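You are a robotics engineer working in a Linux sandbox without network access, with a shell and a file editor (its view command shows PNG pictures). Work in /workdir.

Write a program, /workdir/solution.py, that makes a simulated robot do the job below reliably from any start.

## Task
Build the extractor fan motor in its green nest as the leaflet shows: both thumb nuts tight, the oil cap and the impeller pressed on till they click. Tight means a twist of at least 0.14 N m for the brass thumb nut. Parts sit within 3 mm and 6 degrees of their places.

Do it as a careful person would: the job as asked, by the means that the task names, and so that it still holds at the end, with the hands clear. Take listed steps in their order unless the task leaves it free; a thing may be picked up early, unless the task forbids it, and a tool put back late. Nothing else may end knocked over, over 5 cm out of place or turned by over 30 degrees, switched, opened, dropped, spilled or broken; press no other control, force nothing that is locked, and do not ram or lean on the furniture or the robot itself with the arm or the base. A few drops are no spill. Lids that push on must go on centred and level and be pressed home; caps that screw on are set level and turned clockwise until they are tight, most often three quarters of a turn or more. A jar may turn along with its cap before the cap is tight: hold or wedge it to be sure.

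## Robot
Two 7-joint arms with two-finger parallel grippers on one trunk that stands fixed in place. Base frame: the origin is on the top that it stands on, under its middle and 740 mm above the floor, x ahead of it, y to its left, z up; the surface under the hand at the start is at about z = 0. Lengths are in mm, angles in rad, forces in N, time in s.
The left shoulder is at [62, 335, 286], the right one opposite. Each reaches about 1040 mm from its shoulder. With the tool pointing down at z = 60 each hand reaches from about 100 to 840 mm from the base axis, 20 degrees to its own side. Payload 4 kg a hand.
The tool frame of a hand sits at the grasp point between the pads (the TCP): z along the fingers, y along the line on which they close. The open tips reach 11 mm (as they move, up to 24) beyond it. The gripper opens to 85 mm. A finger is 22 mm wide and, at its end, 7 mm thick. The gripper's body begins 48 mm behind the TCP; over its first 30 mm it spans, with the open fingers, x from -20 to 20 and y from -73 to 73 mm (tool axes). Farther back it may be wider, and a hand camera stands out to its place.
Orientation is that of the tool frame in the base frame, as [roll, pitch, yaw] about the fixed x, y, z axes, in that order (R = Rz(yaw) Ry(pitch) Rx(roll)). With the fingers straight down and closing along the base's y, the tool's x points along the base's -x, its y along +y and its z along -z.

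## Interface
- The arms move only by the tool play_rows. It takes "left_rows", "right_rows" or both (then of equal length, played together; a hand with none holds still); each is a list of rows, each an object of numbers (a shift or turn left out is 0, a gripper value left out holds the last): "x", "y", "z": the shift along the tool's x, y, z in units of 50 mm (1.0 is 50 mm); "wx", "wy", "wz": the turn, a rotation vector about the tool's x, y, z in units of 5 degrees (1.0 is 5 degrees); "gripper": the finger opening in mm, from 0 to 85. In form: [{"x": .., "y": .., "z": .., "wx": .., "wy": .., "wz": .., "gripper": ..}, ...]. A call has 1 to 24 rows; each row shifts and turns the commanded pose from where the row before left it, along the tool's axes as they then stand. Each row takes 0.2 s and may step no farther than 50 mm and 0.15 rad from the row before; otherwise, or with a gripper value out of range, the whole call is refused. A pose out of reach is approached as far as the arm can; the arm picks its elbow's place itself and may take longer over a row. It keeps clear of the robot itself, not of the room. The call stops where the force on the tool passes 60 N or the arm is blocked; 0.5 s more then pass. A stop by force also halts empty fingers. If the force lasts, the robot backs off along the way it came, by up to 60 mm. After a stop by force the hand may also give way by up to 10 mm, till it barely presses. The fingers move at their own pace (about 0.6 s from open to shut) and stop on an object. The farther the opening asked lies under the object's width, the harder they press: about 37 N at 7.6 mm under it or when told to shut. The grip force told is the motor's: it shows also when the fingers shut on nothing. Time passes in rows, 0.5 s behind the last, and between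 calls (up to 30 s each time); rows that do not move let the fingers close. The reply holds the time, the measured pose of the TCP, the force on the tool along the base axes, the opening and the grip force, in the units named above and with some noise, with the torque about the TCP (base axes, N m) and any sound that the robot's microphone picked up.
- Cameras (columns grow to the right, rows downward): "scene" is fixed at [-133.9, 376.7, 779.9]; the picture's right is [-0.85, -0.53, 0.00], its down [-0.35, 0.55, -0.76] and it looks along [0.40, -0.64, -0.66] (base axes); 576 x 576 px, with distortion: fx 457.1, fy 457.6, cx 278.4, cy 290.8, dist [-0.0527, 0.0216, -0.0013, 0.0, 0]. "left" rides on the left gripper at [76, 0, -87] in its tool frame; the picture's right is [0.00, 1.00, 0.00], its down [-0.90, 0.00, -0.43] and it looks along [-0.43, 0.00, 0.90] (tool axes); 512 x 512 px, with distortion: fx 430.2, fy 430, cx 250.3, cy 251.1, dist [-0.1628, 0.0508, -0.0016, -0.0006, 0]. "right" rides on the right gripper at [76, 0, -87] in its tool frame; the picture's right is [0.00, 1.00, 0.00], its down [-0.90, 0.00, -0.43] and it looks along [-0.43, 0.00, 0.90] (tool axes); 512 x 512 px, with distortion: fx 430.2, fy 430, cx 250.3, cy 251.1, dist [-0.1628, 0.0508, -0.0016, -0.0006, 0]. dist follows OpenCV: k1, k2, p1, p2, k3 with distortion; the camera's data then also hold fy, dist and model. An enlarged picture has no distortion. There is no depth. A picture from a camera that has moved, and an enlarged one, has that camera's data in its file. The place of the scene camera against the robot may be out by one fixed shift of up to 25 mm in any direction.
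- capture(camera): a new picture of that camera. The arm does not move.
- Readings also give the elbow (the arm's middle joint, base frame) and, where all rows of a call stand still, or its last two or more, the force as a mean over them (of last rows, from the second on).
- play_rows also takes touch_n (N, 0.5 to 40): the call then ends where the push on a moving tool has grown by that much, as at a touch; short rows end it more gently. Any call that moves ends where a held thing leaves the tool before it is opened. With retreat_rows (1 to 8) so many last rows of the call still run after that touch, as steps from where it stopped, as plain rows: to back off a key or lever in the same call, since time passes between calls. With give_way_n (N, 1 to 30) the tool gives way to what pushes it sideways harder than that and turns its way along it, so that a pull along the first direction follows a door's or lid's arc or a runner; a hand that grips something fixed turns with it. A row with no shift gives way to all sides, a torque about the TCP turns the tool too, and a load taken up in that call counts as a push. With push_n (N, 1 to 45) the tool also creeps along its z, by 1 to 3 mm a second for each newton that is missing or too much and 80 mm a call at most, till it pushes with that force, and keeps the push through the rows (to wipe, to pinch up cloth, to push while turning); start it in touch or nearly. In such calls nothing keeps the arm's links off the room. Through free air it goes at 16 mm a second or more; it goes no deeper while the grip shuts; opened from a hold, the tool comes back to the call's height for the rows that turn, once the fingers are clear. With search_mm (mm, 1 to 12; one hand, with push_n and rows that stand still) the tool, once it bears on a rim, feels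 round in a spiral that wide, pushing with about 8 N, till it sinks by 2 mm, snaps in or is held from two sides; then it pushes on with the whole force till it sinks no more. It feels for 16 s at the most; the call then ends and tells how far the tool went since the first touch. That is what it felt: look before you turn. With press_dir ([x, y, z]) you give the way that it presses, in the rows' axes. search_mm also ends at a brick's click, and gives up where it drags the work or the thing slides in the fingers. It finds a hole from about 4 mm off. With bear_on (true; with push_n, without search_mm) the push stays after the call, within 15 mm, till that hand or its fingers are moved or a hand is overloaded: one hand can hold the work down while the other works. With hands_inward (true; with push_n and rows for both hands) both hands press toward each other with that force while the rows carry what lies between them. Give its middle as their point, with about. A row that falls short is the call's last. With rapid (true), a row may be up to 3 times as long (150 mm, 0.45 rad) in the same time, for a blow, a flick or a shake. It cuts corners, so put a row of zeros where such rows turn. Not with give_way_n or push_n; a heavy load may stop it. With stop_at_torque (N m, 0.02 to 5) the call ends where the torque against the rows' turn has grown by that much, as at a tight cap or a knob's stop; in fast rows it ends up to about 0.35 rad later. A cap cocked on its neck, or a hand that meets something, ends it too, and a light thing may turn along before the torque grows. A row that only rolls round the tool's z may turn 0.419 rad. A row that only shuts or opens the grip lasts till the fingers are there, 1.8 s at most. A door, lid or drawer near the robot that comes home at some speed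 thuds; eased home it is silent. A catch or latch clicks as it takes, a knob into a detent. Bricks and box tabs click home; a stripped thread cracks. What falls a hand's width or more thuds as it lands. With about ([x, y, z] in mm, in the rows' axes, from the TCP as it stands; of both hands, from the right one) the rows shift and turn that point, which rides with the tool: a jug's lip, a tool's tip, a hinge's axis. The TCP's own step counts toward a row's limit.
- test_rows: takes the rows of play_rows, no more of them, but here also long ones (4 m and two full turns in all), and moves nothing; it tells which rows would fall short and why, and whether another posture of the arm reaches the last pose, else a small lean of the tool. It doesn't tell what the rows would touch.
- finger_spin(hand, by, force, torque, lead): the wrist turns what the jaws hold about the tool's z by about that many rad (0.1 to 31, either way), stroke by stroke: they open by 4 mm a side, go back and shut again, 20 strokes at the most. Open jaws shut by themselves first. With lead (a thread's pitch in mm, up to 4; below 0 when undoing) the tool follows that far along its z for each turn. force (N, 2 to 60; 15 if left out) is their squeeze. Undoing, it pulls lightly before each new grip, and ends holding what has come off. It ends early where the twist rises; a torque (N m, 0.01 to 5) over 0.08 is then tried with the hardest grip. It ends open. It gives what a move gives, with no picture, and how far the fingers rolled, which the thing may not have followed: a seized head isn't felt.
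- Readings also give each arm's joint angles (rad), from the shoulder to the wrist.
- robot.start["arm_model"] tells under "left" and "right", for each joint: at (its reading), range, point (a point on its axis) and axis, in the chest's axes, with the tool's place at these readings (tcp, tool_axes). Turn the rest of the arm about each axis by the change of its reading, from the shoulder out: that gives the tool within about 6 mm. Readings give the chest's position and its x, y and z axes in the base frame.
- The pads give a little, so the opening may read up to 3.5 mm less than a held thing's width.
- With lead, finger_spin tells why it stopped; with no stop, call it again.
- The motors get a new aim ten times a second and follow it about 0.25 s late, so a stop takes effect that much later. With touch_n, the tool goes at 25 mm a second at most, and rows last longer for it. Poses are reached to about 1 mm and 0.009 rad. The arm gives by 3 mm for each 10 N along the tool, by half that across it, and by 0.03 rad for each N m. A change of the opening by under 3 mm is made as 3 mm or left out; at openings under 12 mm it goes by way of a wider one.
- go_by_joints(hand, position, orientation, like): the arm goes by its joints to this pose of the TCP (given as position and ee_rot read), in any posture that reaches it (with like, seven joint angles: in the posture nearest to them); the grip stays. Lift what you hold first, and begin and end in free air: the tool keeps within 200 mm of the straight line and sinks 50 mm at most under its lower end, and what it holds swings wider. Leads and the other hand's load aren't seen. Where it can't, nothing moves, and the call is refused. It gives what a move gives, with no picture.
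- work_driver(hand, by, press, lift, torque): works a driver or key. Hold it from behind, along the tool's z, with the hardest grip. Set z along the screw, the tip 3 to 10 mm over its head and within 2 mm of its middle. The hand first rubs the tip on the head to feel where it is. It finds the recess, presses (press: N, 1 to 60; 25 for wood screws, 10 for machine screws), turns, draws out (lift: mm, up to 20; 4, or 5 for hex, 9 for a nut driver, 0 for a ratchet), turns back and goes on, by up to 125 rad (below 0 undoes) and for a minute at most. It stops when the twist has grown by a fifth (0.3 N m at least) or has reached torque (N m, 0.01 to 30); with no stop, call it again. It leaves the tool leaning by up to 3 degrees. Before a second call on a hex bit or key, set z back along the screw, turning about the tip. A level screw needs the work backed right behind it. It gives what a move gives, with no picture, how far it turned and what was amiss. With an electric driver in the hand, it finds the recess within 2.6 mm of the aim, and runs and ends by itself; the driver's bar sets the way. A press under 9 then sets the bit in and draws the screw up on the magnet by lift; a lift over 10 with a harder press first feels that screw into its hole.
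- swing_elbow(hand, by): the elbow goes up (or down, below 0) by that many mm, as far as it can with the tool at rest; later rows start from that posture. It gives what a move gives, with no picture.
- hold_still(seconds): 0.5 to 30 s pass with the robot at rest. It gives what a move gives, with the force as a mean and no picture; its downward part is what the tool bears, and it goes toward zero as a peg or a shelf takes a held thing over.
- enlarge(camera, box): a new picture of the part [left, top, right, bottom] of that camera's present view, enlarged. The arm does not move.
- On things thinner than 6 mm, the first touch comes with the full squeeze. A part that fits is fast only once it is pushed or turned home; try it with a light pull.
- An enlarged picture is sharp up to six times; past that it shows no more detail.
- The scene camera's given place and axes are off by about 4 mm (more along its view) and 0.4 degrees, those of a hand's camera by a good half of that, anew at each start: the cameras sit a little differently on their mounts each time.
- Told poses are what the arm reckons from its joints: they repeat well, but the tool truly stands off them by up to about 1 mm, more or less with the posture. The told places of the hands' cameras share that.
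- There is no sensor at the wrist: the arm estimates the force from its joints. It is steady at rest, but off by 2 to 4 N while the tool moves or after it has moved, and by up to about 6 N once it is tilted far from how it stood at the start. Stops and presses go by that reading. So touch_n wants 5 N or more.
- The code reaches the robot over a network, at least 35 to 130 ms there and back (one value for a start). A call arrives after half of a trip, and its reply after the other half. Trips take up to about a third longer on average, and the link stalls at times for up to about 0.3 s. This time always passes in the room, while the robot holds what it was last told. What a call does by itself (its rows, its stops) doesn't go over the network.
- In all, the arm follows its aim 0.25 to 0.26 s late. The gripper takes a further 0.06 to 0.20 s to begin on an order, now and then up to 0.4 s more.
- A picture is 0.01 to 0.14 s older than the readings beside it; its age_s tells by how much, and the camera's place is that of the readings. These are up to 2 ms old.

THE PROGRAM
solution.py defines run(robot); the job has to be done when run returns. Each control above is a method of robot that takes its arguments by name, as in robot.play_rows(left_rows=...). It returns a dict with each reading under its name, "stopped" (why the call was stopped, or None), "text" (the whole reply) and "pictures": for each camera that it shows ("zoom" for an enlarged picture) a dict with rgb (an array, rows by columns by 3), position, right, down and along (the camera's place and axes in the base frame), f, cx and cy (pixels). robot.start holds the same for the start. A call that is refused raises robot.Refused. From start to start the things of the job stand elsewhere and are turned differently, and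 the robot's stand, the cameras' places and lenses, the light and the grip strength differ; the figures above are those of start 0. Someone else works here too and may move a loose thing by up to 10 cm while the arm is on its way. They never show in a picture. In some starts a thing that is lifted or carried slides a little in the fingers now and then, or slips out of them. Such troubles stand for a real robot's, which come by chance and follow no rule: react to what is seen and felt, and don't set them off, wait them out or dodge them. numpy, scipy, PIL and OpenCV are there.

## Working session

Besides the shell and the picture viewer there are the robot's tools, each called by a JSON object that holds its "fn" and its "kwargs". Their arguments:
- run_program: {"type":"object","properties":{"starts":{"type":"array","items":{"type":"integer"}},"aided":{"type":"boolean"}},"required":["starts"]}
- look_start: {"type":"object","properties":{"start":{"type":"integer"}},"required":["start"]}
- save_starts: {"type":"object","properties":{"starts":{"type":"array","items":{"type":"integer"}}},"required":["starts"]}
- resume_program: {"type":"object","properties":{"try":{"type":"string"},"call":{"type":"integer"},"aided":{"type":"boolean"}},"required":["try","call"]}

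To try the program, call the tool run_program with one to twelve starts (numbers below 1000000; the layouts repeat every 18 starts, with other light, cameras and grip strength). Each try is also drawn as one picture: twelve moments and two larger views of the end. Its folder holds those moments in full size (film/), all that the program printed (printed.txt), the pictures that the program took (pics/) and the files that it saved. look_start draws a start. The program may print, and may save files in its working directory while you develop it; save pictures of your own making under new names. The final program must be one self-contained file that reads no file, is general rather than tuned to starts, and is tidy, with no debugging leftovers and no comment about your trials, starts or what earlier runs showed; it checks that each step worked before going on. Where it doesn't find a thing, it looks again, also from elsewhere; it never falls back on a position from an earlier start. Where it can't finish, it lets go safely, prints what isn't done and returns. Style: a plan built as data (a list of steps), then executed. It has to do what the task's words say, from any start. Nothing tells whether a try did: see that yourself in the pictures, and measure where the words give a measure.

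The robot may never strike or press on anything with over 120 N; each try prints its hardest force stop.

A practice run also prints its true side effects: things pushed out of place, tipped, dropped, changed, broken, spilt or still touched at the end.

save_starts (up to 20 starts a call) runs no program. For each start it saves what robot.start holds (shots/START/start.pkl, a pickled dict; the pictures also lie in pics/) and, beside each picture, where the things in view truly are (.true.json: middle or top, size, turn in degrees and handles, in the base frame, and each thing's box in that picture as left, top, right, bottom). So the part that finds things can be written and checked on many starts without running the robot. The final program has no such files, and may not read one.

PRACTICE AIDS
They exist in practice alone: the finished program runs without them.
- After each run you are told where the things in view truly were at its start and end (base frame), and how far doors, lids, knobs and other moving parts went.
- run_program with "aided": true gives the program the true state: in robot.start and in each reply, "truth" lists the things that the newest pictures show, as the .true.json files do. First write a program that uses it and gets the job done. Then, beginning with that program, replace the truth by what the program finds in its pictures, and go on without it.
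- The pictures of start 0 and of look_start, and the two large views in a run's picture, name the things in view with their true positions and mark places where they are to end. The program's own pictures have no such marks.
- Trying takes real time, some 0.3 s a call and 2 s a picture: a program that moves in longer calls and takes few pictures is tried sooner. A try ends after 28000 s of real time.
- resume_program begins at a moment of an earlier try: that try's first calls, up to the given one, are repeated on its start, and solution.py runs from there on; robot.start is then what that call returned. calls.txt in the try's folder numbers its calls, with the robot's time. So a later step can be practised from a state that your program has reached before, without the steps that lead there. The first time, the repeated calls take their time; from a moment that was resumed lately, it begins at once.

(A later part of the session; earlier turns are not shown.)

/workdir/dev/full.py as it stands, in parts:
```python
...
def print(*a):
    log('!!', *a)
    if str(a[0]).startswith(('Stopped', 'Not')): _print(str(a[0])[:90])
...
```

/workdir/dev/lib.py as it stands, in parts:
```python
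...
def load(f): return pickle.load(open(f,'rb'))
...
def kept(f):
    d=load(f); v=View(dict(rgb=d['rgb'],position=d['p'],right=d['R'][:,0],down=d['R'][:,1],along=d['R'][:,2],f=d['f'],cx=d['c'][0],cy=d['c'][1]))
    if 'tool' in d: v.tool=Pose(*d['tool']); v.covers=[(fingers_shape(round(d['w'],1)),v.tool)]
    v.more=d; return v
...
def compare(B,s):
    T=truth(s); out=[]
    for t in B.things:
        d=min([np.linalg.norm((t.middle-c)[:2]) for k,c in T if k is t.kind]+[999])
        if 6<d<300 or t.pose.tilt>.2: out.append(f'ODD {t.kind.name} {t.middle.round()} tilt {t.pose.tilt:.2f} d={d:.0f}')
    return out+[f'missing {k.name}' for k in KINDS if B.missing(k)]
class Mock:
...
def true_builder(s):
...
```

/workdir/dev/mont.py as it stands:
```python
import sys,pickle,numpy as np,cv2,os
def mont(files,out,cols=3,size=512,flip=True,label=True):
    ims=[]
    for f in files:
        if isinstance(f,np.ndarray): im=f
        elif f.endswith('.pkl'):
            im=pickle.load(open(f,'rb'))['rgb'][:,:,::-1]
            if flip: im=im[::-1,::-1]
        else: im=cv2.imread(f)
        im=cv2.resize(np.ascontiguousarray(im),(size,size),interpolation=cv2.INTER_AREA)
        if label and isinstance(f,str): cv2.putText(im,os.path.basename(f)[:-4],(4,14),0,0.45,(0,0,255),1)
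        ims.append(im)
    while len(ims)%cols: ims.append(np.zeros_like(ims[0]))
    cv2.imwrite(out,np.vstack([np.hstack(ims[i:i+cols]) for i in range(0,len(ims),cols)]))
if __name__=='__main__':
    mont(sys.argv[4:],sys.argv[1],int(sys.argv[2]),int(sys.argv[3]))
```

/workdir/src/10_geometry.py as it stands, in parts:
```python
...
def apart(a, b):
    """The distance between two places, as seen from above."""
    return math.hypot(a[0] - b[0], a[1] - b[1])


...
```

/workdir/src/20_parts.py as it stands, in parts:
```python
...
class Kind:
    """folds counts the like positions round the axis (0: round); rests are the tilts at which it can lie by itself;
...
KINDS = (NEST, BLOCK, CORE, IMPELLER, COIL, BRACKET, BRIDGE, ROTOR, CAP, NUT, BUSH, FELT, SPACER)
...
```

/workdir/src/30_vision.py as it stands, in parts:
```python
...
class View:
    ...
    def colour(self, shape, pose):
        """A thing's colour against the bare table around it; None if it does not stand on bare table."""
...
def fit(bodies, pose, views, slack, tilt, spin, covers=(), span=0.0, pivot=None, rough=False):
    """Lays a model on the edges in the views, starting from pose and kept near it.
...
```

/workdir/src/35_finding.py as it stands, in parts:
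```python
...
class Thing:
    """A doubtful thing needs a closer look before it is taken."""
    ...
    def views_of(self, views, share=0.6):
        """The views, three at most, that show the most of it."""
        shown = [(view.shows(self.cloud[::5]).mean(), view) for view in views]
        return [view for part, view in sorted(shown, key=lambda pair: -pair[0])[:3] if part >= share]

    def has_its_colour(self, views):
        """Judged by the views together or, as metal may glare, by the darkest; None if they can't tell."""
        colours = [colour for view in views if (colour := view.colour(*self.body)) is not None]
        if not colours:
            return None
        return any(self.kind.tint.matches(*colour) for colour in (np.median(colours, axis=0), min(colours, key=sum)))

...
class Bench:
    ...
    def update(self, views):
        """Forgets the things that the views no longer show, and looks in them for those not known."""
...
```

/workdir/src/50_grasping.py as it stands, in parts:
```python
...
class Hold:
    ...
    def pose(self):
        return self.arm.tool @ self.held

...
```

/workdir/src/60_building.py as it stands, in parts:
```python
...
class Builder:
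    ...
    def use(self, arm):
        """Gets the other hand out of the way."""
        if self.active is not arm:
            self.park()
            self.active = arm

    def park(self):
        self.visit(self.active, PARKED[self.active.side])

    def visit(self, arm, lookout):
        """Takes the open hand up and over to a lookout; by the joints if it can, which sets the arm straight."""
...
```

View /tmp/sv.png

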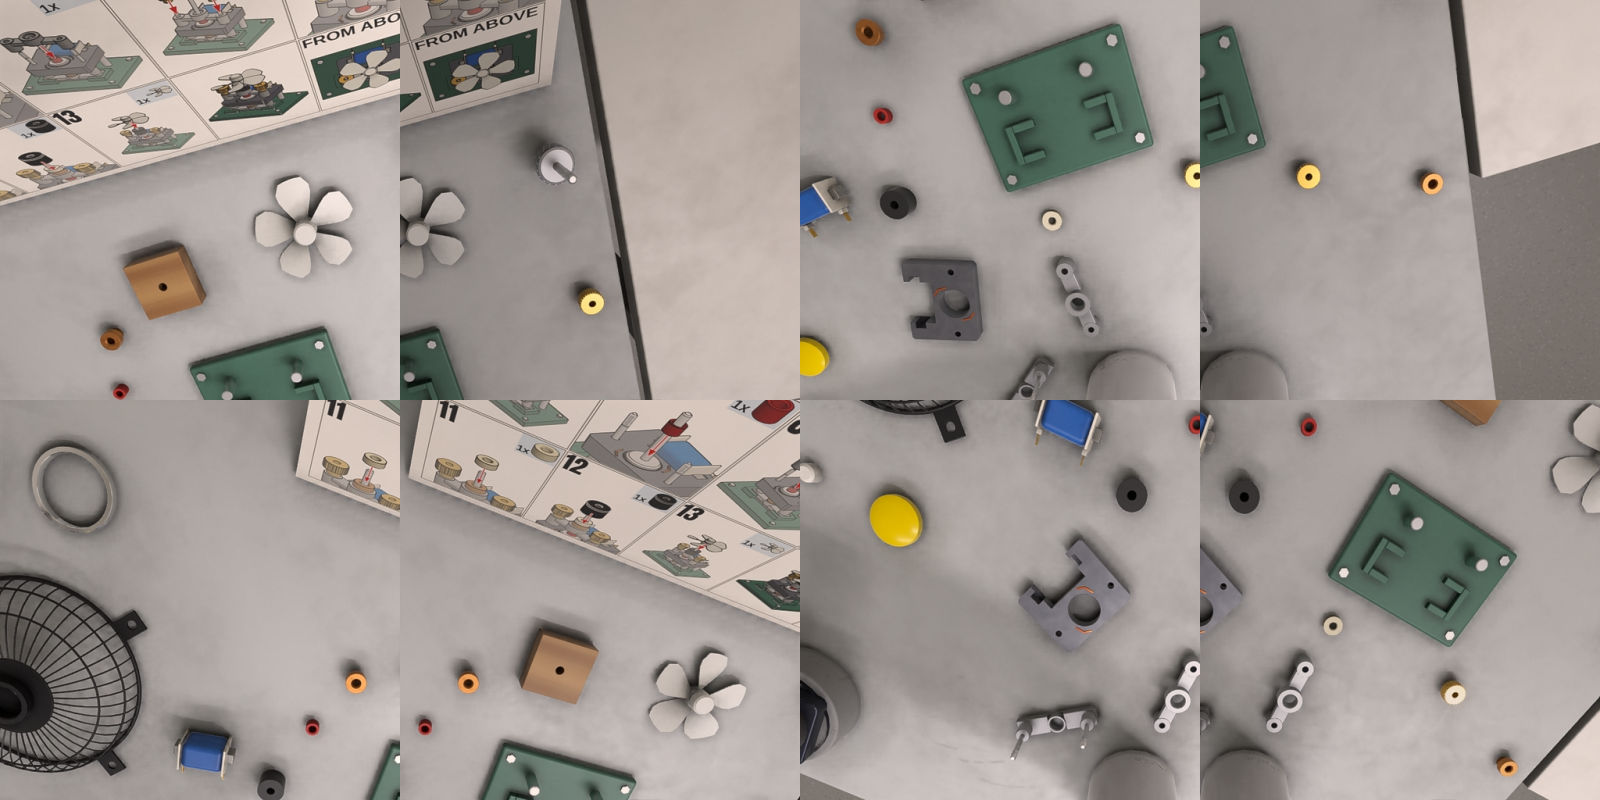

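```bash
cd /workdir; cat dev/lib.py | head -90
```

```text
import sys,pickle,json,glob,time,os
for _f in sorted(glob.glob('/workdir/src/*.py')): exec(compile(open(_f).read(),_f,'exec'))
from mont import mont
np.set_printoptions(precision=2,suppress=True,linewidth=200)
def load(f): return pickle.load(open(f,'rb'))
def over(view,bodies,covers=(),z=1,col=(255,0,255),im=None):
    if im is None: im=cv2.resize(np.ascontiguousarray(view.rgb[:,:,::-1]),None,fx=z,fy=z,interpolation=cv2.INTER_CUBIC)
    pts,_=view.visible(bodies,covers)
    for u in (view.project(pts)+.5)*z-.5:
        i,j=int(round(u[0])),int(round(u[1])); im[j:j+1+(z>1),i:i+1+(z>1)]=col
    return im
def pic(path):
    d=json.load(open(path.replace('.png','.json'))); d={k:(np.array(v) if isinstance(v,list) else v) for k,v in d.items()}
    d['rgb']=cv2.imread(path)[:,:,::-1].copy(); return d
CAM0=Pose([76,0,-87],np.array([[0,1,0],[-0.9022,0,-0.4313],[-0.4313,0,0.9022]]).T)
def bright(im,g=.6): return (255*(im/255.)**g).astype(np.uint8)
def kept(f):
    d=load(f); v=View(dict(rgb=d['rgb'],position=d['p'],right=d['R'][:,0],down=d['R'][:,1],along=d['R'][:,2],f=d['f'],cx=d['c'][0],cy=d['c'][1]))
    if 'tool' in d: v.tool=Pose(*d['tool']); v.covers=[(fingers_shape(round(d['w'],1)),v.tool)]
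    v.more=d; return v
NAMES={'studded bracket':BRACKET,'bronze bush':BUSH,'stator core':CORE,'field coil':COIL,'small cage rotor':ROTOR,'shaft spacer':SPACER,'bridge bracket':BRIDGE,'felt oil ring':FELT,'brass thumb nut':NUT,'oil cap':CAP,'impeller':IMPELLER,'rotor block':BLOCK}
def truth(s):
    out=[]
    for f in glob.glob(f'/workdir/shots/{s%18}/pics/*.true.json'):
        for t in json.load(open(f))['things']:
            if t['name'] in NAMES and not any(np.linalg.norm(np.subtract(t['centre'],c))<3 for _,c in out): out.append((NAMES[t['name']],np.array(t['centre'])))
    b={0:(470,-105),1:(470,-105),8:(470,-105),9:(470,-105),15:(470,-105),5:(520,-355),10:(470,-505),11:(470,-305)}.get(s%18,(520,-255) if s%18 in(6,7,13,16) else (520,-155))
    return out+[(NEST,np.array([b[0]-144+12.5,b[1]-51,17]))]
def survey(s):
    d=sorted(glob.glob(f'/workdir/runs/*_start{s}/sv0.pkl'))[-1][:-7]
    return [kept(f) for f in sorted(glob.glob(d+'sv*.pkl'))]
def draw_bench(B):
    im=np.where(cv2.morphologyEx((~B.open).astype(np.uint8),cv2.MORPH_OPEN,np.ones((3,3),np.uint8))[...,None]==0,220,90).astype(np.uint8).repeat(3,2); im=cv2.resize(im,None,fx=3,fy=3,interpolation=cv2.INTER_NEAREST)
    for t in B.things:
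        c=((t.cloud[:,:2]-B.ORIGIN)/B.CELL*3+1).astype(int); im[c[:,0],c[:,1]]=(0,0,255) if t.pose.tilt<.2 else (255,0,0)
    return np.ascontiguousarray(im[::-1,::-1][90:780,350:1250])
def compare(B,s):
    T=truth(s); out=[]
    for t in B.things:
        d=min([np.linalg.norm((t.middle-c)[:2]) for k,c in T if k is t.kind]+[999])
        if 6<d<300 or t.pose.tilt>.2: out.append(f'ODD {t.kind.name} {t.middle.round()} tilt {t.pose.tilt:.2f} d={d:.0f}')
    return out+[f'missing {k.name}' for k in KINDS if B.missing(k)]
class Mock:
    def __init__(s,n): s.start=load(f'/workdir/shots/{n%18}/start.pkl')
def builder(s,views=None):
    b=Builder(Mock(s)); f=f'/workdir/tmp/bench{s}.pkl'
    if views is None and os.path.exists(f):
        d=load(f); K={k.name:k for k in KINDS}; B=b.bench
        B.open,B.heaps,B.used=d['open'],d['heaps'],d['used']
        for n,p,R in d['things']:
            t=Thing(K[n],Pose(p,R))
            if K[n] is NEST: B.nest=t
            else: B.loose.append(t)
    else:
        B=b.bench; B.update(views or survey(s))
        pickle.dump(dict(open=B.open,heaps=B.heaps,used=B.used,things=[(t.kind.name,t.pose.p,t.pose.R) for t in B.things]),open(f,'wb'))
    b.placed['nest']=b.bench.nest
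    return b
def truth_full(s):
    out=[]
    for f in glob.glob(f'/workdir/shots/{s%18}/pics/*.true.json'):
        for t in json.load(open(f))['things']:
            if t['name'] in NAMES and not any(np.linalg.norm(np.subtract(t['centre'],o['centre']))<3 for o in out): out.append(t)
    return out
def true_builder(s):
    b=Builder(Mock(s)); B=b.bench
    for o in truth_full(s):
        k=NAMES[o['name']]; rest=k.resting(SIDE if o['tilt']>45 else 0); P=standing(0,0,0,math.radians(o['yaw']))@rest
        P=P.shifted([*(np.array(o['centre'])-P(k.shape.middle))[:2],0]); B.loose.append(Thing(k,P))
    c=[c for k,c in truth(s) if k is NEST][0]
    B.nest=Thing(NEST,standing(c[0]-12.5,c[1],0,-math.pi/2)); b.placed['nest']=B.nest
    B.used=np.array([t.middle[:2] for t in B.things])
    g=B.ground; B.open=(g[...,0]>-20)&(g[...,0]<c[0]+225)&(g[...,1]<160)&(abs(g[...,1]-(c[1]-250))>8)
    unknown=(~B.open).astype(np.uint8); depth=cv2.distanceTransform(unknown,cv2.DIST_L2,5)*B.CELL
    tops=(g+np.clip(1.6*depth,22,290)[...,None]*UP)[::2,::2]; B.heaps=tops[(depth[::2,::2]>0)&(depth[::2,::2]<220)]
    return b
def dry_run(b,verbose=True):
    out=[]
    def pick(thing,hold):
        b.bench.loose.remove(thing); b.hold=hold; out.append(f'{hold.arm.side[0]}{math.degrees(hold.lean):.0f}'+('' if hold.grip is hold.kind.grips[0] else '*'))
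    def lay_down(pose):
        b.bench.loose.append(Thing(b.hold.kind,pose)); b.hold=None; out.append('>')
    def drag(thing):
        way=way_to_drag(thing,b.arms,b.bench,0)
        if way is None: raise Trouble('no drag')
        thing.pose=thing.pose.shifted(.75*way[2]); out.append('DRAG')
    b.pick,b.lay_down,b.drag=pick,lay_down,drag
    def locate(kind): return [t for t in b.bench.loose if t.kind is kind]
    b.locate=locate
    for step in PLAN:
```

```bash
cd /workdir; nproc; cat > dev/t40.py <<'E'
"""per true thing: colour and fit score in the first survey of many runs; and what update() makes of it"""
from lib import *
from multiprocessing import Pool
def one(d):
    s=int(d.split('start')[-1].strip('/')); V=[kept(f'{d}/sv{k}.pkl') for k in range(16) if os.path.exists(f'{d}/sv{k}.pkl')]
    if len(V)<16: return None
    b=Builder(Mock(s)); b.bench.update(V); T=true_builder(s).bench; rows=[]
    for t in T.loose:
        views=t.views_of(V)
        if not views: continue
        f=fit(t.kind.shape,t.pose,views,(3,3,.5),.002 if t.pose.tilt<.1 else .1,.1,span=5)
        cols=[c for v in views if (c:=v.colour(t.kind.shape,f.pose)) is not None]
        got=min([apart(x.middle,t.middle) for x in b.bench.things if x.kind is t.kind]+[999])
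        rows.append(dict(run=d[-12:],kind=t.kind.name,score=f.score,off=(f.pose.p-t.pose.p),cols=cols,ok=Thing(t.kind,f.pose).has_its_colour(views),got=got,n=len(views)))
    return rows,(d,compare(b.bench,s))
if __name__=='__main__':
    D=[d for d in sorted(glob.glob('/workdir/runs/0[34]?_start*')) if int(d.split('/')[-1][:3])>=int(sys.argv[1]) and os.path.exists(d+'/sv15.pkl')]
    with Pool(int(sys.argv[2])) as p: R=[r for r in p.map(one,D,1) if r]
    pickle.dump(R,open('/workdir/tmp/t40.pkl','wb'))
    for rows,(d,c) in R:
        if c: print(d[-12:],c)
    print(len(R))
E
cd dev; OMP_NUM_THREADS=1 timeout 570 python3 t40.py 34 $(nproc)
```

```text
2
034_start106 ['missing studded bracket']
034_start113 ['missing thumb nut']
037_start110 ['missing field coil']
037_start131 ['missing thumb nut']
040_start114 ['missing shaft spacer']
040_start203 ['missing thumb nut']
040_start209 ['ODD felt ring [ 581. -146.   15.] tilt 1.60 d=368', 'missing stator core', 'missing bronze bush', 'missing shaft spacer']
34
```

```bash
cd /workdir/dev; cat > t41.py <<'E'
from lib import *
R=load('/workdir/tmp/t40.pkl'); rows=[r for rr,_ in R for r in rr]
def hsb(c): r,g,b=c; return np.array([math.degrees(math.atan2(g-b,r-g)),math.hypot(g-b,r-g),g])
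for k in KINDS:
    rr=[r for r in rows if r['kind']==k.name and r['cols'] and r['score']>.3]
    if not rr: continue
    H=np.array([hsb(np.median(r['cols'],axis=0)) for r in rr])
    print(k.name,len(rr),'score',np.percentile([r['score'] for r in rr],[0,10,50]),'hue',H[:,0].min().round(),H[:,0].max().round(),'str',H[:,1].min().round(2),H[:,1].max().round(2),'bri',H[:,2].min().round(2),H[:,2].max().round(2),'|',k.tint.hue,k.tint.strength,k.tint.brightness)
for r in rows:
    if r['got']>8 or not r['ok']: print(r['run'],r['kind'],f"{r['score']:.2f} ok={r['ok']} got={r['got']:.0f} n={r['n']}",r['off'],[hsb(c) for c in r['cols']])
E
python3 t41.py
```

```text
rotor block 27 score [0.61 0.66 0.72] hue 44.0 51.0 str 0.31 0.39 bri -0.39 -0.28 | (35, 62) (0.2, 0.6) (-0.7, 0.1)
stator core 33 score [0.53 0.53 0.59] hue -96.0 -72.0 str 0.04 0.05 bri -0.6 -0.09 | (-180, 180) (0, 0.13) (-0.8, 0.6)
impeller 34 score [0.55 0.62 0.68] hue 33.0 50.0 str 0.02 0.02 bri -0.02 0.04 | (-180, 180) (0, 0.13) (-0.8, 0.6)
field coil 34 score [0.46 0.5  0.56] hue -140.0 -116.0 str 0.33 0.63 bri -0.56 -0.3 | (-160, -85) (0.16, 1.1) (-1.3, 0.2)
studded bracket 32 score [0.36 0.48 0.54] hue -92.0 -39.0 str 0.01 0.03 bri -0.29 -0.1 | (-180, 180) (0, 0.13) (-0.8, 0.6)
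bridge bracket 34 score [0.39 0.53 0.63] hue -101.0 -50.0 str 0.01 0.04 bri -0.22 0.14 | (-180, 180) (0, 0.13) (-0.8, 0.6)
rotor 34 score [0.43 0.48 0.56] hue -78.0 9.0 str 0.01 0.03 bri -0.14 0.11 | (-180, 180) (0, 0.13) (-0.8, 0.6)
oil cap 32 score [0.54 0.59 0.69] hue -79.0 -17.0 str 0.02 0.04 bri -0.99 -0.49 | (-180, 180) (0, 0.13) (-1.8, -0.4)
thumb nut 65 score [0.41 0.6  0.71] hue 45.0 93.0 str 0.07 0.75 bri -0.38 0.39 | (64, 98) (0.22, 1.1) (-0.7, 0.7)
bronze bush 66 score [0.54 0.61 0.67] hue 48.0 62.0 str 0.41 0.63 bri -0.6 -0.05 | (35, 64) (0.25, 1) (-0.9, 0.5)
felt ring 34 score [0.41 0.6  0.68] hue 59.0 83.0 str 0.03 0.11 bri 0.02 0.17 | (40, 125) (0.03, 0.2) (-0.15, 0.5)
shaft spacer 34 score [0.4  0.45 0.55] hue 1.0 5.0 str 0.6 0.84 bri -1.33 -0.91 | (-20, 22) (0.25, 1.5) (-1.8, -0.2)
034_start106 studded bracket 0.42 ok=True got=999 n=3 [ 2.42  0.23 -2.31] [array([-60.39,   0.02,  -0.2 ]), array([-64.65,   0.02,  -0.23]), array([-58.43,   0.01,  -0.33])]
034_start113 thumb nut 0.27 ok=True got=377 n=3 [-0.2  -0.86 -1.29] [array([70.42,  0.51, -0.38]), array([72.51,  0.64, -0.18]), array([73.75,  0.64, -0.18])]
037_start110 field coil 0.51 ok=True got=999 n=3 [ 2.98 -0.28 -1.61] [array([-112.96,    0.22,   -0.48]), array([-130.92,    0.51,   -0.3 ]), array([-131.49,    0.65,   -0.29])]
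037_start131 thumb nut 0.25 ok=True got=377 n=3 [ 3.06 -0.49 -0.46] [array([69.09,  0.54, -0.39]), array([72.98,  0.63, -0.25]), array([72.73,  0.63, -0.27])]
040_start114 shaft spacer 0.40 ok=True got=999 n=3 [ 0.46 -0.94 -0.42] [array([ 1.64,  0.75, -1.04]), array([ 3.08,  0.71, -1.01]), array([ 2.34,  0.72, -0.99])]
040_start203 thumb nut 0.28 ok=True got=376 n=3 [0.9  0.01 0.37] [array([67.1 ,  0.52, -0.4 ]), array([74.31,  0.65, -0.21]), array([74.83,  0.66, -0.21])]
040_start209 stator core 0.25 ok=True got=999 n=3 [-0.51  2.46 -0.21] [array([-81.9 ,   0.04,  -0.53]), array([-90.44,   0.06,  -0.26]), array([-85.56,   0.05,  -0.31])]
040_start209 shaft spacer 0.45 ok=True got=999 n=3 [ 0.08  3.52 -1.16] [array([ 1.74,  0.84, -1.08]), array([ 3.06,  0.6 , -1.23]), array([ 2.83,  0.6 , -1.18])]
040_start209 felt ring 0.41 ok=True got=368 n=3 [-0.32  3.03 -1.57] [array([61.66,  0.09,  0.09]), array([68.31,  0.1 ,  0.2 ]), array([68.14,  0.1 ,  0.09])]
```

```bash
cd /workdir
mkdir -p backup; cat src/*.py > backup/solution_040.py; du -sh runs; df -h /workdir | tail -1
```

```text
20G	runs
/dev/vda        252G   22G   60G  27% /
```

{"fn": "run_program", "kwargs": {"starts": [300,301,302,303,304,305,306,307,308,316,317,318], "aided": true}}

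```text
start 300: the program ran to its end; ended at 797 s after 449 calls; force stops 0; side effects: none; picture: runs/041_start300/film.png
truly, at the start (base frame, mm): studded bracket middle [137.0, -11.0, 36.0], turned 11.0 degrees; bronze bush middle [410.0, -312.0, 9.0], turned 6.0 degrees; stator core middle [350.0, -80.0, 8.0], turned 86.0 degrees; field coil middle [442.0, -103.0, 17.0], turned 174.0 degrees; small cage rotor middle [326.0, -306.0, 48.0], turned 91.0 degrees; shaft spacer middle [283.0, -371.0, 5.0], turned 144.0 degrees; bridge bracket middle [141.0, -246.0, 14.0], turned 96.0 degrees; bronze bush middle [310.0, 52.0, 9.0], turned -100.0 degrees; felt oil ring middle [291.0, -265.0, 4.0], turned 76.0 degrees; brass thumb nut middle [284.0, -227.0, 10.0], turned 2.0 degrees; brass thumb nut middle [359.0, -370.0, 10.0], turned -135.0 degrees; oil cap middle [242.0, -136.0, 10.0], turned -65.0 degrees; impeller middle [502.0, -318.0, 12.0], turned -158.0 degrees; rotor block middle [520.0, -155.0, 10.0], turned -90.0 degrees; domed wire guard middle [405.0, 177.0, 30.0], turned -90.0 degrees; centre cap middle [250.0, 120.0, 10.0], turned -90.0 degrees
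truly, at the end (base frame, mm): studded bracket middle [375.0, -205.0, 46.0], turned -91.0 degrees; bronze bush middle [375.0, -206.0, 22.0], turned -1.0 degrees; stator core middle [388.0, -206.0, 44.0], turned -90.0 degrees; field coil middle [416.0, -206.0, 46.0], turned -90.0 degrees; small cage rotor middle [375.0, -206.0, 64.0], turned 105.0 degrees; bridge bracket middle [375.0, -205.0, 65.0], turned -90.0 degrees; bronze bush middle [376.0, -205.0, 78.0], turned -118.0 degrees; felt oil ring middle [375.0, -205.0, 91.0], turned -177.0 degrees; brass thumb nut middle [375.0, -237.0, 81.0], turned -52.0 degrees; brass thumb nut middle [375.0, -173.0, 81.0], turned -107.0 degrees; oil cap middle [375.0, -205.0, 89.0], turned -50.0 degrees; impeller middle [374.0, -206.0, 111.0], turned -161.0 degrees; push-on retainer middle [250.0, 288.0, 8.0], turned -90.0 degrees; domed wire guard middle [405.0, 177.0, 30.0], turned -90.0 degrees; push-on retainer middle [250.0, 241.0, 8.0], turned -90.0 degrees; push-on retainer middle [250.0, 335.0, 8.0], turned -90.0 degrees

start 301: the program ran to its end; ended at 748 s after 457 calls; force stops 0; side effects: none; picture: runs/041_start301/film.png
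truly, at the start (base frame, mm): studded bracket middle [200.0, -192.0, 36.0], turned 45.0 degrees; bronze bush middle [463.0, -335.0, 9.0], turned -24.0 degrees; stator core middle [287.0, -84.0, 8.0], turned -9.0 degrees; field coil middle [460.0, -142.0, 17.0], turned -146.0 degrees; small cage rotor middle [529.0, -169.0, 48.0], turned 24.0 degrees; shaft spacer middle [307.0, -279.0, 5.0], turned 95.0 degrees; bridge bracket middle [425.0, -204.0, 14.0], turned 178.0 degrees; bronze bush middle [480.0, -65.0, 9.0], turned 145.0 degrees; felt oil ring middle [303.0, -318.0, 4.0], turned 24.0 degrees; brass thumb nut middle [181.0, -394.0, 10.0], turned -130.0 degrees; brass thumb nut middle [292.0, -382.0, 10.0], turned 60.0 degrees; oil cap middle [241.0, -338.0, 10.0], turned -61.0 degrees; impeller middle [524.0, -440.0, 12.0], turned 177.0 degrees; chrome trim ring middle [565.0, 60.0, 5.0], turned -90.0 degrees; domed wire guard middle [405.0, 77.0, 30.0], turned -90.0 degrees; rotor block middle [520.0, -255.0, 10.0], turned -90.0 degrees
truly, at the end (base frame, mm): studded bracket middle [375.0, -305.0, 46.0], turned 90.0 degrees; stator core middle [388.0, -305.0, 44.0], turned -90.0 degrees; field coil middle [416.0, -304.0, 46.0], turned -90.0 degrees; small cage rotor middle [375.0, -305.0, 64.0], turned 6.0 degrees; bridge bracket middle [375.0, -305.0, 65.0], turned -90.0 degrees; bronze bush middle [375.0, -305.0, 78.0], turned 166.0 degrees; brass thumb nut middle [375.0, -273.0, 81.0], turned -78.0 degrees; brass thumb nut middle [375.0, -337.0, 81.0], turned -36.0 degrees; oil cap middle [375.0, -305.0, 89.0], turned 57.0 degrees; impeller middle [374.0, -305.0, 111.0], turned -162.0 degrees; push-on retainer middle [250.0, 235.0, 8.0],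 turned -90.0 degrees; push-on retainer middle [250.0, 188.0, 8.0], turned -90.0 degrees; push-on retainer middle [250.0, 141.0, 8.0], turned -90.0 degrees; domed wire guard middle [405.0, 77.0, 30.0], turned -90.0 degrees; push-on retainer middle [250.0, 94.0, 8.0], turned -90.0 degrees

start 302: the program ran to its end; ended at 823 s after 449 calls; force stops 0; side effects: none; picture: runs/041_start302/film.png
truly, at the start (base frame, mm): studded bracket middle [193.0, -346.0, 36.0], turned -41.0 degrees; bronze bush middle [291.0, -135.0, 9.0], turned -47.0 degrees; stator core middle [307.0, 5.0, 8.0], turned 72.0 degrees; field coil middle [186.0, -55.0, 17.0], turned -169.0 degrees; small cage rotor middle [266.0, -225.0, 48.0], turned 153.0 degrees; shaft spacer middle [251.0, -268.0, 5.0], turned 82.0 degrees; bridge bracket middle [171.0, -236.0, 14.0], turned 160.0 degrees; bronze bush middle [404.0, -16.0, 9.0], turned -55.0 degrees; felt oil ring middle [507.0, -260.0, 4.0], turned -17.0 degrees; brass thumb nut middle [420.0, -360.0, 10.0], turned 143.0 degrees; brass thumb nut middle [509.0, -218.0, 10.0], turned 95.0 degrees; oil cap middle [347.0, -368.0, 10.0], turned -3.0 degrees; impeller middle [486.0, -19.0, 12.0], turned -180.0 degrees; yellow duster middle [521.0, -778.0, 21.0], its own corners [[612.0, -693.0, 1.0], [528.0, -757.0, 2.0], [584.0, -899.0, 1.0], [413.0, -735.0, 1.0]], 25% lying open; extractor motor leaflet middle [684.0, -134.0, 133.0], turned -85.0 degrees; rotor block middle [520.0, -155.0, 10.0], turned -90.0 degrees
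truly, at the end (base frame, mm): studded bracket middle [375.0, -205.0, 46.0], turned 90.0 degrees; bronze bush middle [340.0, -59.0, 9.0], turned 171.0 degrees; stator core middle [387.0, -205.0, 44.0], turned -90.0 degrees; field coil middle [416.0, -206.0, 46.0], turned -90.0 degrees; small cage rotor middle [375.0, -206.0, 64.0], turned 124.0 degrees; bridge bracket middle [375.0, -206.0, 65.0], turned -90.0 degrees; bronze bush middle [375.0, -206.0, 22.0], turned -5.0 degrees; felt oil ring middle [507.0, -260.0, 4.0], turned -17.0 degrees; brass thumb nut middle [375.0, -173.0, 81.0], turned 177.0 degrees; brass thumb nut middle [375.0, -237.0, 81.0], turned 58.0 degrees; oil cap middle [347.0, -368.0, 10.0], turned -3.0 degrees; impeller middle [486.0, -19.0, 12.0], turned -180.0 degrees; centre cap middle [250.0, 120.0, 10.0], turned -90.0 degrees; domed wire guard middle [405.0, 177.0, 30.0], turned -90.0 degrees; rotor block middle [520.0, -155.0, 10.0], turned -90.0 degrees; push-on retainer middle [250.0, 194.0, 8.0], turned -90.0 degrees
Stopped: the upper bush could not be built in.
Not built in: upper bush, felt ring, oil cap, impeller.

start 303: the program ran to its end; ended at 833 s after 468 calls; force stops 0; side effects: none; picture: runs/041_start303/film.png
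truly, at the start (base frame, mm): studded bracket middle [288.0, -51.0, 36.0], turned -7.0 degrees; bronze bush middle [153.0, 73.0, 9.0], turned 53.0 degrees; stator core middle [106.0, -156.0, 8.0], turned -172.0 degrees; field coil middle [405.0, 19.0, 17.0], turned 21.0 degrees; small cage rotor middle [214.0, -131.0, 48.0], turned 0.0 degrees; shaft spacer middle [258.0, -157.0, 5.0], turned 64.0 degrees; bridge bracket middle [125.0, -251.0, 14.0], turned -15.0 degrees; bronze bush middle [242.0, 104.0, 9.0], turned -82.0 degrees; felt oil ring middle [413.0, -144.0, 4.0], turned 159.0 degrees; brass thumb nut middle [350.0, -257.0, 10.0], turned -142.0 degrees; brass thumb nut middle [368.0, -355.0, 10.0], turned 176.0 degrees; oil cap middle [211.0, -268.0, 10.0], turned -87.0 degrees; impeller middle [448.0, -238.0, 12.0], turned -37.0 degrees; extractor motor leaflet middle [645.0, -125.0, 133.0], turned -95.0 degrees; yellow duster middle [471.0, -728.0, 21.0], its own corners [[562.0, -643.0, 1.0], [478.0, -707.0, 2.0], [534.0, -849.0, 1.0], [363.0, -685.0, 1.0]], 25% lying open; rotor block middle [470.0, -105.0, 10.0], turned -90.0 degrees
truly, at the end (base frame, mm): studded bracket middle [325.0, -155.0, 46.0], turned 90.0 degrees; stator core middle [338.0, -155.0, 44.0], turned -90.0 degrees; field coil middle [366.0, -155.0, 46.0], turned -90.0 degrees; small cage rotor middle [325.0, -155.0, 64.0], turned -58.0 degrees; bridge bracket middle [325.0, -155.0, 65.0], turned -90.0 degrees; felt oil ring middle [325.0, -155.0, 91.0], turned 160.0 degrees; brass thumb nut middle [325.0, -187.0, 81.0], turned -171.0 degrees; brass thumb nut middle [325.0, -123.0, 81.0], turned -63.0 degrees; oil cap middle [325.0, -155.0, 89.0], turned -29.0 degrees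; impeller middle [327.0, -155.0, 111.0], turned -17.0 degrees; domed wire guard middle [355.0, 227.0, 30.0], turned -90.0 degrees; push-on retainer middle [200.0, 291.0, 8.0], turned -90.0 degrees; push-on retainer middle [200.0, 244.0, 8.0], turned -90.0 degrees; push-on retainer middle [200.0, 338.0, 8.0], turned -90.0 degrees; centre cap middle [200.0, 170.0, 10.0], turned -90.0 degrees; push-on retainer middle [200.0, 385.0, 8.0], turned -90.0 degrees

start 304: the program ran to its end; ended at 714 s after 440 calls; force stops 0; side effects: none; picture: runs/041_start304/film.png
truly, at the start (base frame, mm): studded bracket middle [302.0, -135.0, 36.0], turned -134.0 degrees; bronze bush middle [484.0, -199.0, 9.0], turned -94.0 degrees; stator core middle [171.0, -276.0, 8.0], turned -102.0 degrees; field coil middle [297.0, -270.0, 17.0], turned -4.0 degrees; small cage rotor middle [409.0, -491.0, 48.0], turned 56.0 degrees; shaft spacer middle [226.0, -78.0, 5.0], turned 119.0 degrees; bridge bracket middle [292.0, -421.0, 14.0], turned 101.0 degrees; bronze bush middle [551.0, -329.0, 9.0], turned -56.0 degrees; felt oil ring middle [413.0, -177.0, 4.0], turned 45.0 degrees; brass thumb nut middle [307.0, -518.0, 10.0], turned 161.0 degrees; brass thumb nut middle [439.0, -380.0, 11.0], turned 167.0 degrees; oil cap middle [232.0, -355.0, 10.0], turned -155.0 degrees; impeller middle [527.0, -423.0, 12.0], turned -132.0 degrees; chrome trim ring middle [565.0, 60.0, 5.0], turned -90.0 degrees; domed wire guard middle [405.0, 77.0, 30.0], turned -90.0 degrees; small fan motor middle [561.0, 170.0, 60.0], turned -90.0 degrees
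truly, at the end (base frame, mm): studded bracket middle [375.0, -305.0, 46.0], turned -89.0 degrees; bronze bush middle [375.0, -305.0, 22.0], turned 20.0 degrees; stator core middle [388.0, -305.0, 44.0], turned -89.0 degrees; field coil middle [416.0, -305.0, 46.0], turned -89.0 degrees; small cage rotor middle [375.0, -306.0, 64.0], turned 87.0 degrees; bridge bracket middle [375.0, -305.0, 65.0], turned 91.0 degrees; felt oil ring middle [375.0, -305.0, 91.0], turned 0.0 degrees; brass thumb nut middle [375.0, -273.0, 81.0], turned -92.0 degrees; brass thumb nut middle [375.0, -337.0, 81.0], turned 95.0 degrees; oil cap middle [375.0, -305.0, 89.0], turned 175.0 degrees; impeller middle [375.0, -307.0, 111.0], turned -89.0 degrees; steel clamp disc middle [250.0, 365.0, 6.0], turned -90.0 degrees; propeller hub middle [250.0, 445.0, 7.0], turned -90.0 degrees; domed wire guard middle [405.0, 77.0, 30.0], turned -90.0 degrees

start 305: the program ran to its end; ended at 781 s after 473 calls; force stops 0; side effects: none; picture: runs/041_start305/film.png
truly, at the start (base frame, mm): studded bracket middle [210.0, -83.0, 36.0], turned -58.0 degrees; bronze bush middle [390.0, -36.0, 9.0], turned -175.0 degrees; stator core middle [518.0, -49.0, 8.0], turned -24.0 degrees; field coil middle [296.0, 9.0, 17.0], turned -27.0 degrees; small cage rotor middle [493.0, -253.0, 48.0], turned 49.0 degrees; shaft spacer middle [460.0, 29.0, 5.0], turned 73.0 degrees; bridge bracket middle [237.0, -227.0, 14.0], turned -65.0 degrees; bronze bush middle [303.0, -357.0, 9.0], turned 85.0 degrees; felt oil ring middle [373.0, -109.0, 4.0], turned -43.0 degrees; brass thumb nut middle [399.0, -373.0, 10.0], turned 6.0 degrees; brass thumb nut middle [226.0, -332.0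, 10.0], turned 74.0 degrees; oil cap middle [169.0, -364.0, 10.0], turned -56.0 degrees; impeller middle [508.0, -347.0, 12.0], turned 96.0 degrees; domed wire guard middle [405.0, 177.0, 30.0], turned -90.0 degrees; rotor block middle [520.0, -155.0, 10.0], turned -90.0 degrees; centre cap middle [250.0, 120.0, 10.0], turned -90.0 degrees
truly, at the end (base frame, mm): studded bracket middle [375.0, -205.0, 46.0], turned -91.0 degrees; bronze bush middle [375.0, -204.0, 22.0], turned -158.0 degrees; stator core middle [388.0, -204.0, 44.0], turned -90.0 degrees; field coil middle [416.0, -204.0, 46.0], turned -89.0 degrees; small cage rotor middle [375.0, -204.0, 64.0], turned 34.0 degrees; shaft spacer middle [375.0, -205.0, 60.0], turned 70.0 degrees; bridge bracket middle [375.0, -204.0, 65.0], turned -90.0 degrees; felt oil ring middle [376.0, -204.0, 91.0], turned -118.0 degrees; brass thumb nut middle [375.0, -237.0, 81.0], turned 38.0 degrees; brass thumb nut middle [375.0, -173.0, 81.0], turned 104.0 degrees; oil cap middle [375.0, -204.0, 89.0], turned -11.0 degrees; impeller middle [374.0, -203.0, 111.0], turned 127.0 degrees; push-on retainer middle [250.0, 288.0, 8.0], turned -90.0 degrees; push-on retainer middle [250.0, 241.0, 8.0], turned -90.0 degrees; domed wire guard middle [405.0, 177.0, 30.0], turned -90.0 degrees; push-on retainer middle [250.0, 335.0, 8.0], turned -90.0 degrees

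start 306: the program ran to its end; ended at 728 s after 440 calls; force stops 0; side effects: none; picture: runs/041_start306/film.png
truly, at the start (base frame, mm): studded bracket middle [230.0, 68.0, 36.0], turned 180.0 degrees; bronze bush middle [345.0, 81.0, 9.0], turned 72.0 degrees; stator core middle [280.0, -47.0, 8.0], turned -59.0 degrees; field coil middle [50.0, -159.0, 17.0], turned 110.0 degrees; small cage rotor middle [499.0, -333.0, 48.0], turned -114.0 degrees; shaft spacer middle [344.0, -300.0, 5.0], turned 107.0 degrees; bridge bracket middle [170.0, -193.0, 14.0], turned 86.0 degrees; bronze bush middle [178.0, -66.0, 9.0], turned 2.0 degrees; felt oil ring middle [380.0, -33.0, 4.0], turned 169.0 degrees; brass thumb nut middle [268.0, -268.0, 10.0], turned 167.0 degrees; brass thumb nut middle [432.0, -258.0, 10.0], turned 50.0 degrees; oil cap middle [236.0, -223.0, 10.0], turned -115.0 degrees; impeller middle [464.0, 6.0, 12.0], turned -167.0 degrees; extractor motor leaflet middle [642.0, -124.0, 133.0], turned -93.0 degrees; rotor block middle [470.0, -105.0, 10.0], turned -90.0 degrees; yellow duster middle [471.0, -728.0, 21.0], its own corners [[562.0, -642.0, 1.0], [478.0, -707.0, 2.0], [535.0, -848.0, 1.0], [363.0, -685.0, 1.0]], 25% lying open
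truly, at the end (base frame, mm): studded bracket middle [325.0, -155.0, 46.0], turned -90.0 degrees; bronze bush middle [326.0, -155.0, 78.0], turned 89.0 degrees; stator core middle [338.0, -155.0, 44.0], turned -90.0 degrees; field coil middle [367.0, -155.0, 46.0], turned -90.0 degrees; small cage rotor middle [326.0, -155.0, 64.0], turned -110.0 degrees; bridge bracket middle [326.0, -155.0, 65.0], turned 90.0 degrees; felt oil ring middle [326.0, -155.0, 91.0], turned 119.0 degrees; brass thumb nut middle [325.0, -187.0, 81.0], turned 114.0 degrees; brass thumb nut middle [325.0, -123.0, 81.0], turned 74.0 degrees; oil cap middle [326.0, -155.0, 89.0], turned -65.0 degrees; impeller middle [324.0, -155.0, 111.0], turned -161.0 degrees; domed wire guard middle [355.0, 227.0, 30.0], turned -90.0 degrees; centre cap middle [200.0, 170.0, 10.0], turned -90.0 degrees; small fan motor middle [511.0, 320.0, 60.0], turned -90.0 degrees; chrome trim ring middle [515.0, 210.0, 5.0], turned -90.0 degrees; yellow duster middle [471.0, -728.0, 21.0], its own corners [[562.0, -642.0, 1.0], [478.0, -707.0, 2.0], [535.0, -848.0, 1.0], [363.0, -685.0, 1.0]], 25% lying open

start 307: the program ran to its end; ended at 1498 s after 844 calls; force stops 0; side effects: none; picture: runs/041_start307/film.png
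truly, at the start (base frame, mm): studded bracket middle [116.0, -162.0, 36.0], turned -87.0 degrees; bronze bush middle [373.0, 75.0, 9.0], turned 66.0 degrees; stator core middle [140.0, 11.0, 8.0], turned 77.0 degrees; field coil middle [257.0, 56.0, 17.0], turned -13.0 degrees; small cage rotor middle [325.0, 40.0, 48.0], turned 34.0 degrees; shaft spacer middle [73.0, -180.0, 5.0], turned 178.0 degrees; bridge bracket middle [259.0, -140.0, 14.0], turned -110.0 degrees; bronze bush middle [165.0, -200.0, 9.0], turned 96.0 degrees; felt oil ring middle [134.0, -310.0, 4.0], turned 72.0 degrees; brass thumb nut middle [227.0, -229.0, 10.0], turned 35.0 degrees; brass thumb nut middle [185.0, -251.0, 10.0], turned 153.0 degrees; oil cap middle [268.0, -20.0, 10.0], turned 164.0 degrees; impeller middle [420.0, -303.0, 12.0], turned -54.0 degrees; yellow duster middle [471.0, -728.0, 21.0], its own corners [[562.0, -643.0, 1.0], [478.0, -707.0, 2.0], [534.0, -849.0, 1.0], [363.0, -685.0, 1.0]], 25% lying open; extractor motor leaflet middle [618.0, -159.0, 133.0], turned -92.0 degrees; rotor block middle [470.0, -105.0, 10.0], turned -90.0 degrees
truly, at the end (base frame, mm): studded bracket middle [325.0, -155.0, 46.0], turned -90.0 degrees; bronze bush middle [325.0, -155.0, 78.0], turned 58.0 degrees; stator core middle [338.0, -155.0, 44.0], turned -90.0 degrees; field coil middle [366.0, -155.0, 46.0], turned -90.0 degrees; small cage rotor middle [325.0, -155.0, 64.0], turned -24.0 degrees; bridge bracket middle [325.0, -155.0, 65.0], turned -90.0 degrees; brass thumb nut middle [325.0, -187.0, 81.0], turned 115.0 degrees; brass thumb nut middle [325.0, -123.0, 81.0], turned 126.0 degrees; oil cap middle [325.0, -155.0, 89.0], turned 169.0 degrees; impeller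 middle [327.0, -156.0, 111.0], turned -17.0 degrees; domed wire guard middle [367.0, 239.0, 30.0], turned -90.0 degrees; centre cap middle [200.0, 170.0, 10.0], turned -90.0 degrees; small fan motor middle [511.0, 320.0, 60.0], turned -90.0 degrees; chrome trim ring middle [515.0, 210.0, 5.0], turned -90.0 degrees; yellow duster middle [471.0, -728.0, 21.0], its own corners [[562.0, -643.0, 1.0], [478.0, -707.0, 2.0], [534.0, -849.0, 1.0], [363.0, -685.0, 1.0]], 25% lying open

start 308: the program ran to its end; ended at 744 s after 454 calls; force stops 0; side effects: none; picture: runs/041_start308/film.png
truly, at the start (base frame, mm): studded bracket middle [164.0, -342.0, 36.0], turned 17.0 degrees; bronze bush middle [258.0, -24.0, 9.0], turned 55.0 degrees; stator core middle [525.0, -31.0, 8.0], turned 154.0 degrees; field coil middle [156.0, 2.0, 17.0], turned 130.0 degrees; small cage rotor middle [340.0, -33.0, 48.0], turned -31.0 degrees; shaft spacer middle [243.0, -130.0, 5.0], turned -16.0 degrees; bridge bracket middle [315.0, -346.0, 14.0], turned -112.0 degrees; bronze bush middle [583.0, -233.0, 9.0], turned -19.0 degrees; felt oil ring middle [351.0, -110.0, 4.0], turned -131.0 degrees; brass thumb nut middle [236.0, -346.0, 10.0], turned -162.0 degrees; brass thumb nut middle [294.0, -184.0, 10.0], turned -109.0 degrees; oil cap middle [183.0, -153.0, 10.0], turned -20.0 degrees; impeller middle [441.0, -369.0, 12.0], turned 85.0 degrees; yellow duster middle [521.0, -778.0, 21.0], its own corners [[612.0, -693.0, 1.0], [528.0, -757.0, 2.0], [584.0, -899.0, 1.0], [413.0, -735.0, 1.0]], 25% lying open; rotor block middle [520.0, -155.0, 10.0], turned -90.0 degrees; extractor motor leaflet middle [713.0, -209.0, 133.0], turned -92.0 degrees
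truly, at the end (base frame, mm): studded bracket middle [375.0, -205.0, 46.0], turned 90.0 degrees; stator core middle [388.0, -204.0, 44.0], turned -89.0 degrees; field coil middle [416.0, -204.0, 46.0], turned -89.0 degrees; small cage rotor middle [375.0, -205.0, 64.0], turned -59.0 degrees; bridge bracket middle [375.0, -205.0, 65.0], turned -89.0 degrees; bronze bush middle [375.0, -205.0, 22.0], turned -115.0 degrees; felt oil ring middle [376.0, -205.0, 91.0], turned 141.0 degrees; brass thumb nut middle [375.0, -173.0, 81.0], turned -52.0 degrees; brass thumb nut middle [375.0, -237.0, 81.0], turned -107.0 degrees; oil cap middle [375.0, -205.0, 89.0], turned -10.0 degrees; impeller middle [374.0, -204.0, 111.0], turned 127.0 degrees; domed wire guard middle [405.0, 177.0, 30.0], turned -90.0 degrees; push-on retainer middle [250.0, 194.0, 8.0], turned -90.0 degrees; centre cap middle [250.0, 120.0, 10.0], turned -90.0 degrees; small fan motor middle [561.0, 270.0, 60.0], turned -90.0 degrees

start 316: the program ran to its end; ended at 1065 s after 617 calls; force stops 0; side effects: none; picture: runs/041_start316/film.png
truly, at the start (base frame, mm): studded bracket middle [206.0, -378.0, 36.0], turned -143.0 degrees; bronze bush middle [259.0, -567.0, 9.0], turned -14.0 degrees; stator core middle [438.0, -591.0, 8.0], turned 159.0 degrees; field coil middle [417.0, -360.0, 17.0], turned 121.0 degrees; small cage rotor middle [323.0, -365.0, 48.0], turned 5.0 degrees; shaft spacer middle [246.0, -618.0, 5.0], turned 118.0 degrees; bridge bracket middle [45.0, -639.0, 14.0], turned 118.0 degrees; bronze bush middle [210.0, -293.0, 9.0], turned -36.0 degrees; felt oil ring middle [97.0, -547.0, 4.0], turned -23.0 degrees; brass thumb nut middle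 [511.0, -716.0, 10.0], turned -89.0 degrees; brass thumb nut middle [210.0, -536.0, 10.0], turned 109.0 degrees; oil cap middle [222.0, -713.0, 10.0], turned 141.0 degrees; impeller middle [419.0, -710.0, 12.0], turned -105.0 degrees; domed wire guard middle [355.0, -173.0, 30.0], turned -90.0 degrees; small fan motor middle [512.0, -80.0, 60.0], turned -90.0 degrees; motor shell middle [511.0, 35.0, 20.0], turned -90.0 degrees
truly, at the end (base frame, mm): studded bracket middle [325.0, -554.0, 46.0], turned -90.0 degrees; stator core middle [338.0, -554.0, 44.0], turned -89.0 degrees; field coil middle [366.0, -553.0, 46.0], turned -89.0 degrees; small cage rotor middle [325.0, -555.0, 64.0], turned 1.0 degrees; shaft spacer middle [325.0, -555.0, 60.0], turned 86.0 degrees; bridge bracket middle [325.0, -554.0, 65.0], turned 91.0 degrees; bronze bush middle [210.0, -293.0, 9.0], turned -36.0 degrees; felt oil ring middle [97.0, -547.0, 4.0], turned -23.0 degrees; brass thumb nut middle [547.0, -760.0, 10.0], turned -91.0 degrees; brass thumb nut middle [325.0, -586.0, 81.0], turned 54.0 degrees; oil cap middle [222.0, -713.0, 10.0], turned 141.0 degrees; impeller middle [419.0, -710.0, 12.0], turned -105.0 degrees; extractor motor leaflet middle [638.0, -456.0, 133.0], turned -86.0 degrees; rotor block middle [470.0, -505.0, 10.0], turned -90.0 degrees; dished wire guard middle [355.0, 283.0, 27.0], turned -90.0 degrees; propeller hub middle [200.0, 195.0, 7.0], turned -90.0 degrees
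CRASH
Stopped: out of time.
CRASH

start 317: the program ran to its end; ended at 789 s after 469 calls; force stops 0; side effects: none; picture: runs/041_start317/film.png
truly, at the start (base frame, mm): studded bracket middle [94.0, -226.0, 36.0], turned -51.0 degrees; bronze bush middle [435.0, -236.0, 9.0], turned 114.0 degrees; stator core middle [214.0, -188.0, 8.0], turned -20.0 degrees; field coil middle [327.0, -126.0, 17.0], turned 96.0 degrees; small cage rotor middle [501.0, -551.0, 48.0], turned 34.0 degrees; shaft spacer middle [380.0, -213.0, 5.0], turned -120.0 degrees; bridge bracket middle [178.0, -314.0, 14.0], turned -177.0 degrees; felt oil ring middle [255.0, -316.0, 4.0], turned -36.0 degrees; brass thumb nut middle [257.0, -450.0, 10.0], turned 50.0 degrees; brass thumb nut middle [376.0, -559.0, 10.0], turned 26.0 degrees; oil cap middle [311.0, -192.0, 10.0], turned -68.0 degrees; impeller middle [479.0, -436.0, 12.0], turned -71.0 degrees; domed wire guard middle [355.0, 27.0, 30.0], turned -90.0 degrees; chrome trim ring middle [515.0, 10.0, 5.0], turned -90.0 degrees; centre cap middle [200.0, -30.0, 10.0], turned -90.0 degrees; small fan motor middle [511.0, 120.0, 60.0], turned -90.0 degrees
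truly, at the end (base frame, mm): studded bracket middle [325.0, -355.0, 46.0], turned -90.0 degrees; bronze bush middle [325.0, -355.0, 22.0], turned 44.0 degrees; stator core middle [338.0, -355.0, 44.0], turned -90.0 degrees; field coil middle [367.0, -354.0, 46.0], turned -90.0 degrees; small cage rotor middle [325.0, -355.0, 64.0], turned 66.0 degrees; shaft spacer middle [325.0, -355.0, 60.0], turned -132.0 degrees; bridge bracket middle [326.0, -355.0, 65.0], turned -90.0 degrees; brass thumb nut middle [325.0, -323.0, 81.0], turned 104.0 degrees; brass thumb nut middle [325.0, -387.0, 81.0], turned -2.0 degrees; oil cap middle [326.0, -355.0, 89.0], turned -148.0 degrees; impeller middle [325.0, -357.0, 111.0], turned -89.0 degrees; push-on retainer middle [200.0, 138.0, 8.0], turned -90.0 degrees; motor shell middle [511.0, 235.0, 20.0], turned -90.0 degrees; push-on retainer middle [200.0, 91.0, 8.0], turned -90.0 degrees; domed wire guard middle [355.0, 27.0, 30.0], turned -90.0 degrees; small fan motor middle [511.0, 120.0, 60.0], turned -90.0 degrees

start 318: the program ran to its end; ended at 749 s after 440 calls; force stops 0; side effects: none; picture: runs/041_start318/film.png
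truly, at the start (base frame, mm): studded bracket middle [137.0, -11.0, 36.0], turned 11.0 degrees; bronze bush middle [410.0, -312.0, 9.0], turned 6.0 degrees; stator core middle [350.0, -80.0, 8.0], turned 86.0 degrees; field coil middle [442.0, -103.0, 17.0], turned 174.0 degrees; small cage rotor middle [326.0, -306.0, 48.0], turned 91.0 degrees; shaft spacer middle [283.0, -371.0, 5.0], turned 144.0 degrees; bridge bracket middle [141.0, -246.0, 14.0], turned 96.0 degrees; bronze bush middle [310.0, 52.0, 9.0], turned -100.0 degrees; felt oil ring middle [291.0, -265.0, 4.0], turned 76.0 degrees; brass thumb nut middle [284.0, -227.0, 10.0], turned 2.0 degrees; brass thumb nut middle [359.0, -370.0, 10.0], turned -135.0 degrees; oil cap middle [242.0, -136.0, 10.0], turned -65.0 degrees; impeller middle [502.0, -318.0, 12.0], turned -158.0 degrees; extractor motor leaflet middle [715.0, -195.0, 133.0], turned -90.0 degrees; rotor block middle [520.0, -155.0, 10.0], turned -90.0 degrees; chrome trim ring middle [565.0, 160.0, 5.0], turned -90.0 degrees
truly, at the end (base frame, mm): studded bracket middle [375.0, -205.0, 46.0], turned -90.0 degrees; stator core middle [388.0, -205.0, 44.0], turned -89.0 degrees; field coil middle [416.0, -205.0, 46.0], turned -89.0 degrees; small cage rotor middle [375.0, -205.0, 64.0], turned 106.0 degrees; bridge bracket middle [375.0, -205.0, 65.0], turned -90.0 degrees; brass thumb nut middle [375.0, -237.0, 81.0], turned -46.0 degrees; brass thumb nut middle [375.0, -173.0, 81.0], turned -88.0 degrees; oil cap middle [375.0, -205.0, 89.0], turned -50.0 degrees; impeller middle [374.0, -206.0, 111.0], turned -161.0 degrees; push-on retainer middle [250.0, 288.0, 8.0], turned -90.0 degrees; domed wire guard middle [405.0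, 177.0, 30.0], turned -90.0 degrees; push-on retainer middle [250.0, 241.0, 8.0], turned -90.0 degrees; push-on retainer middle [250.0, 335.0, 8.0], turned -90.0 degrees; push-on retainer middle [250.0, 194.0, 8.0], turned -90.0 degrees; centre cap middle [250.0, 120.0, 10.0], turned -90.0 degrees
```

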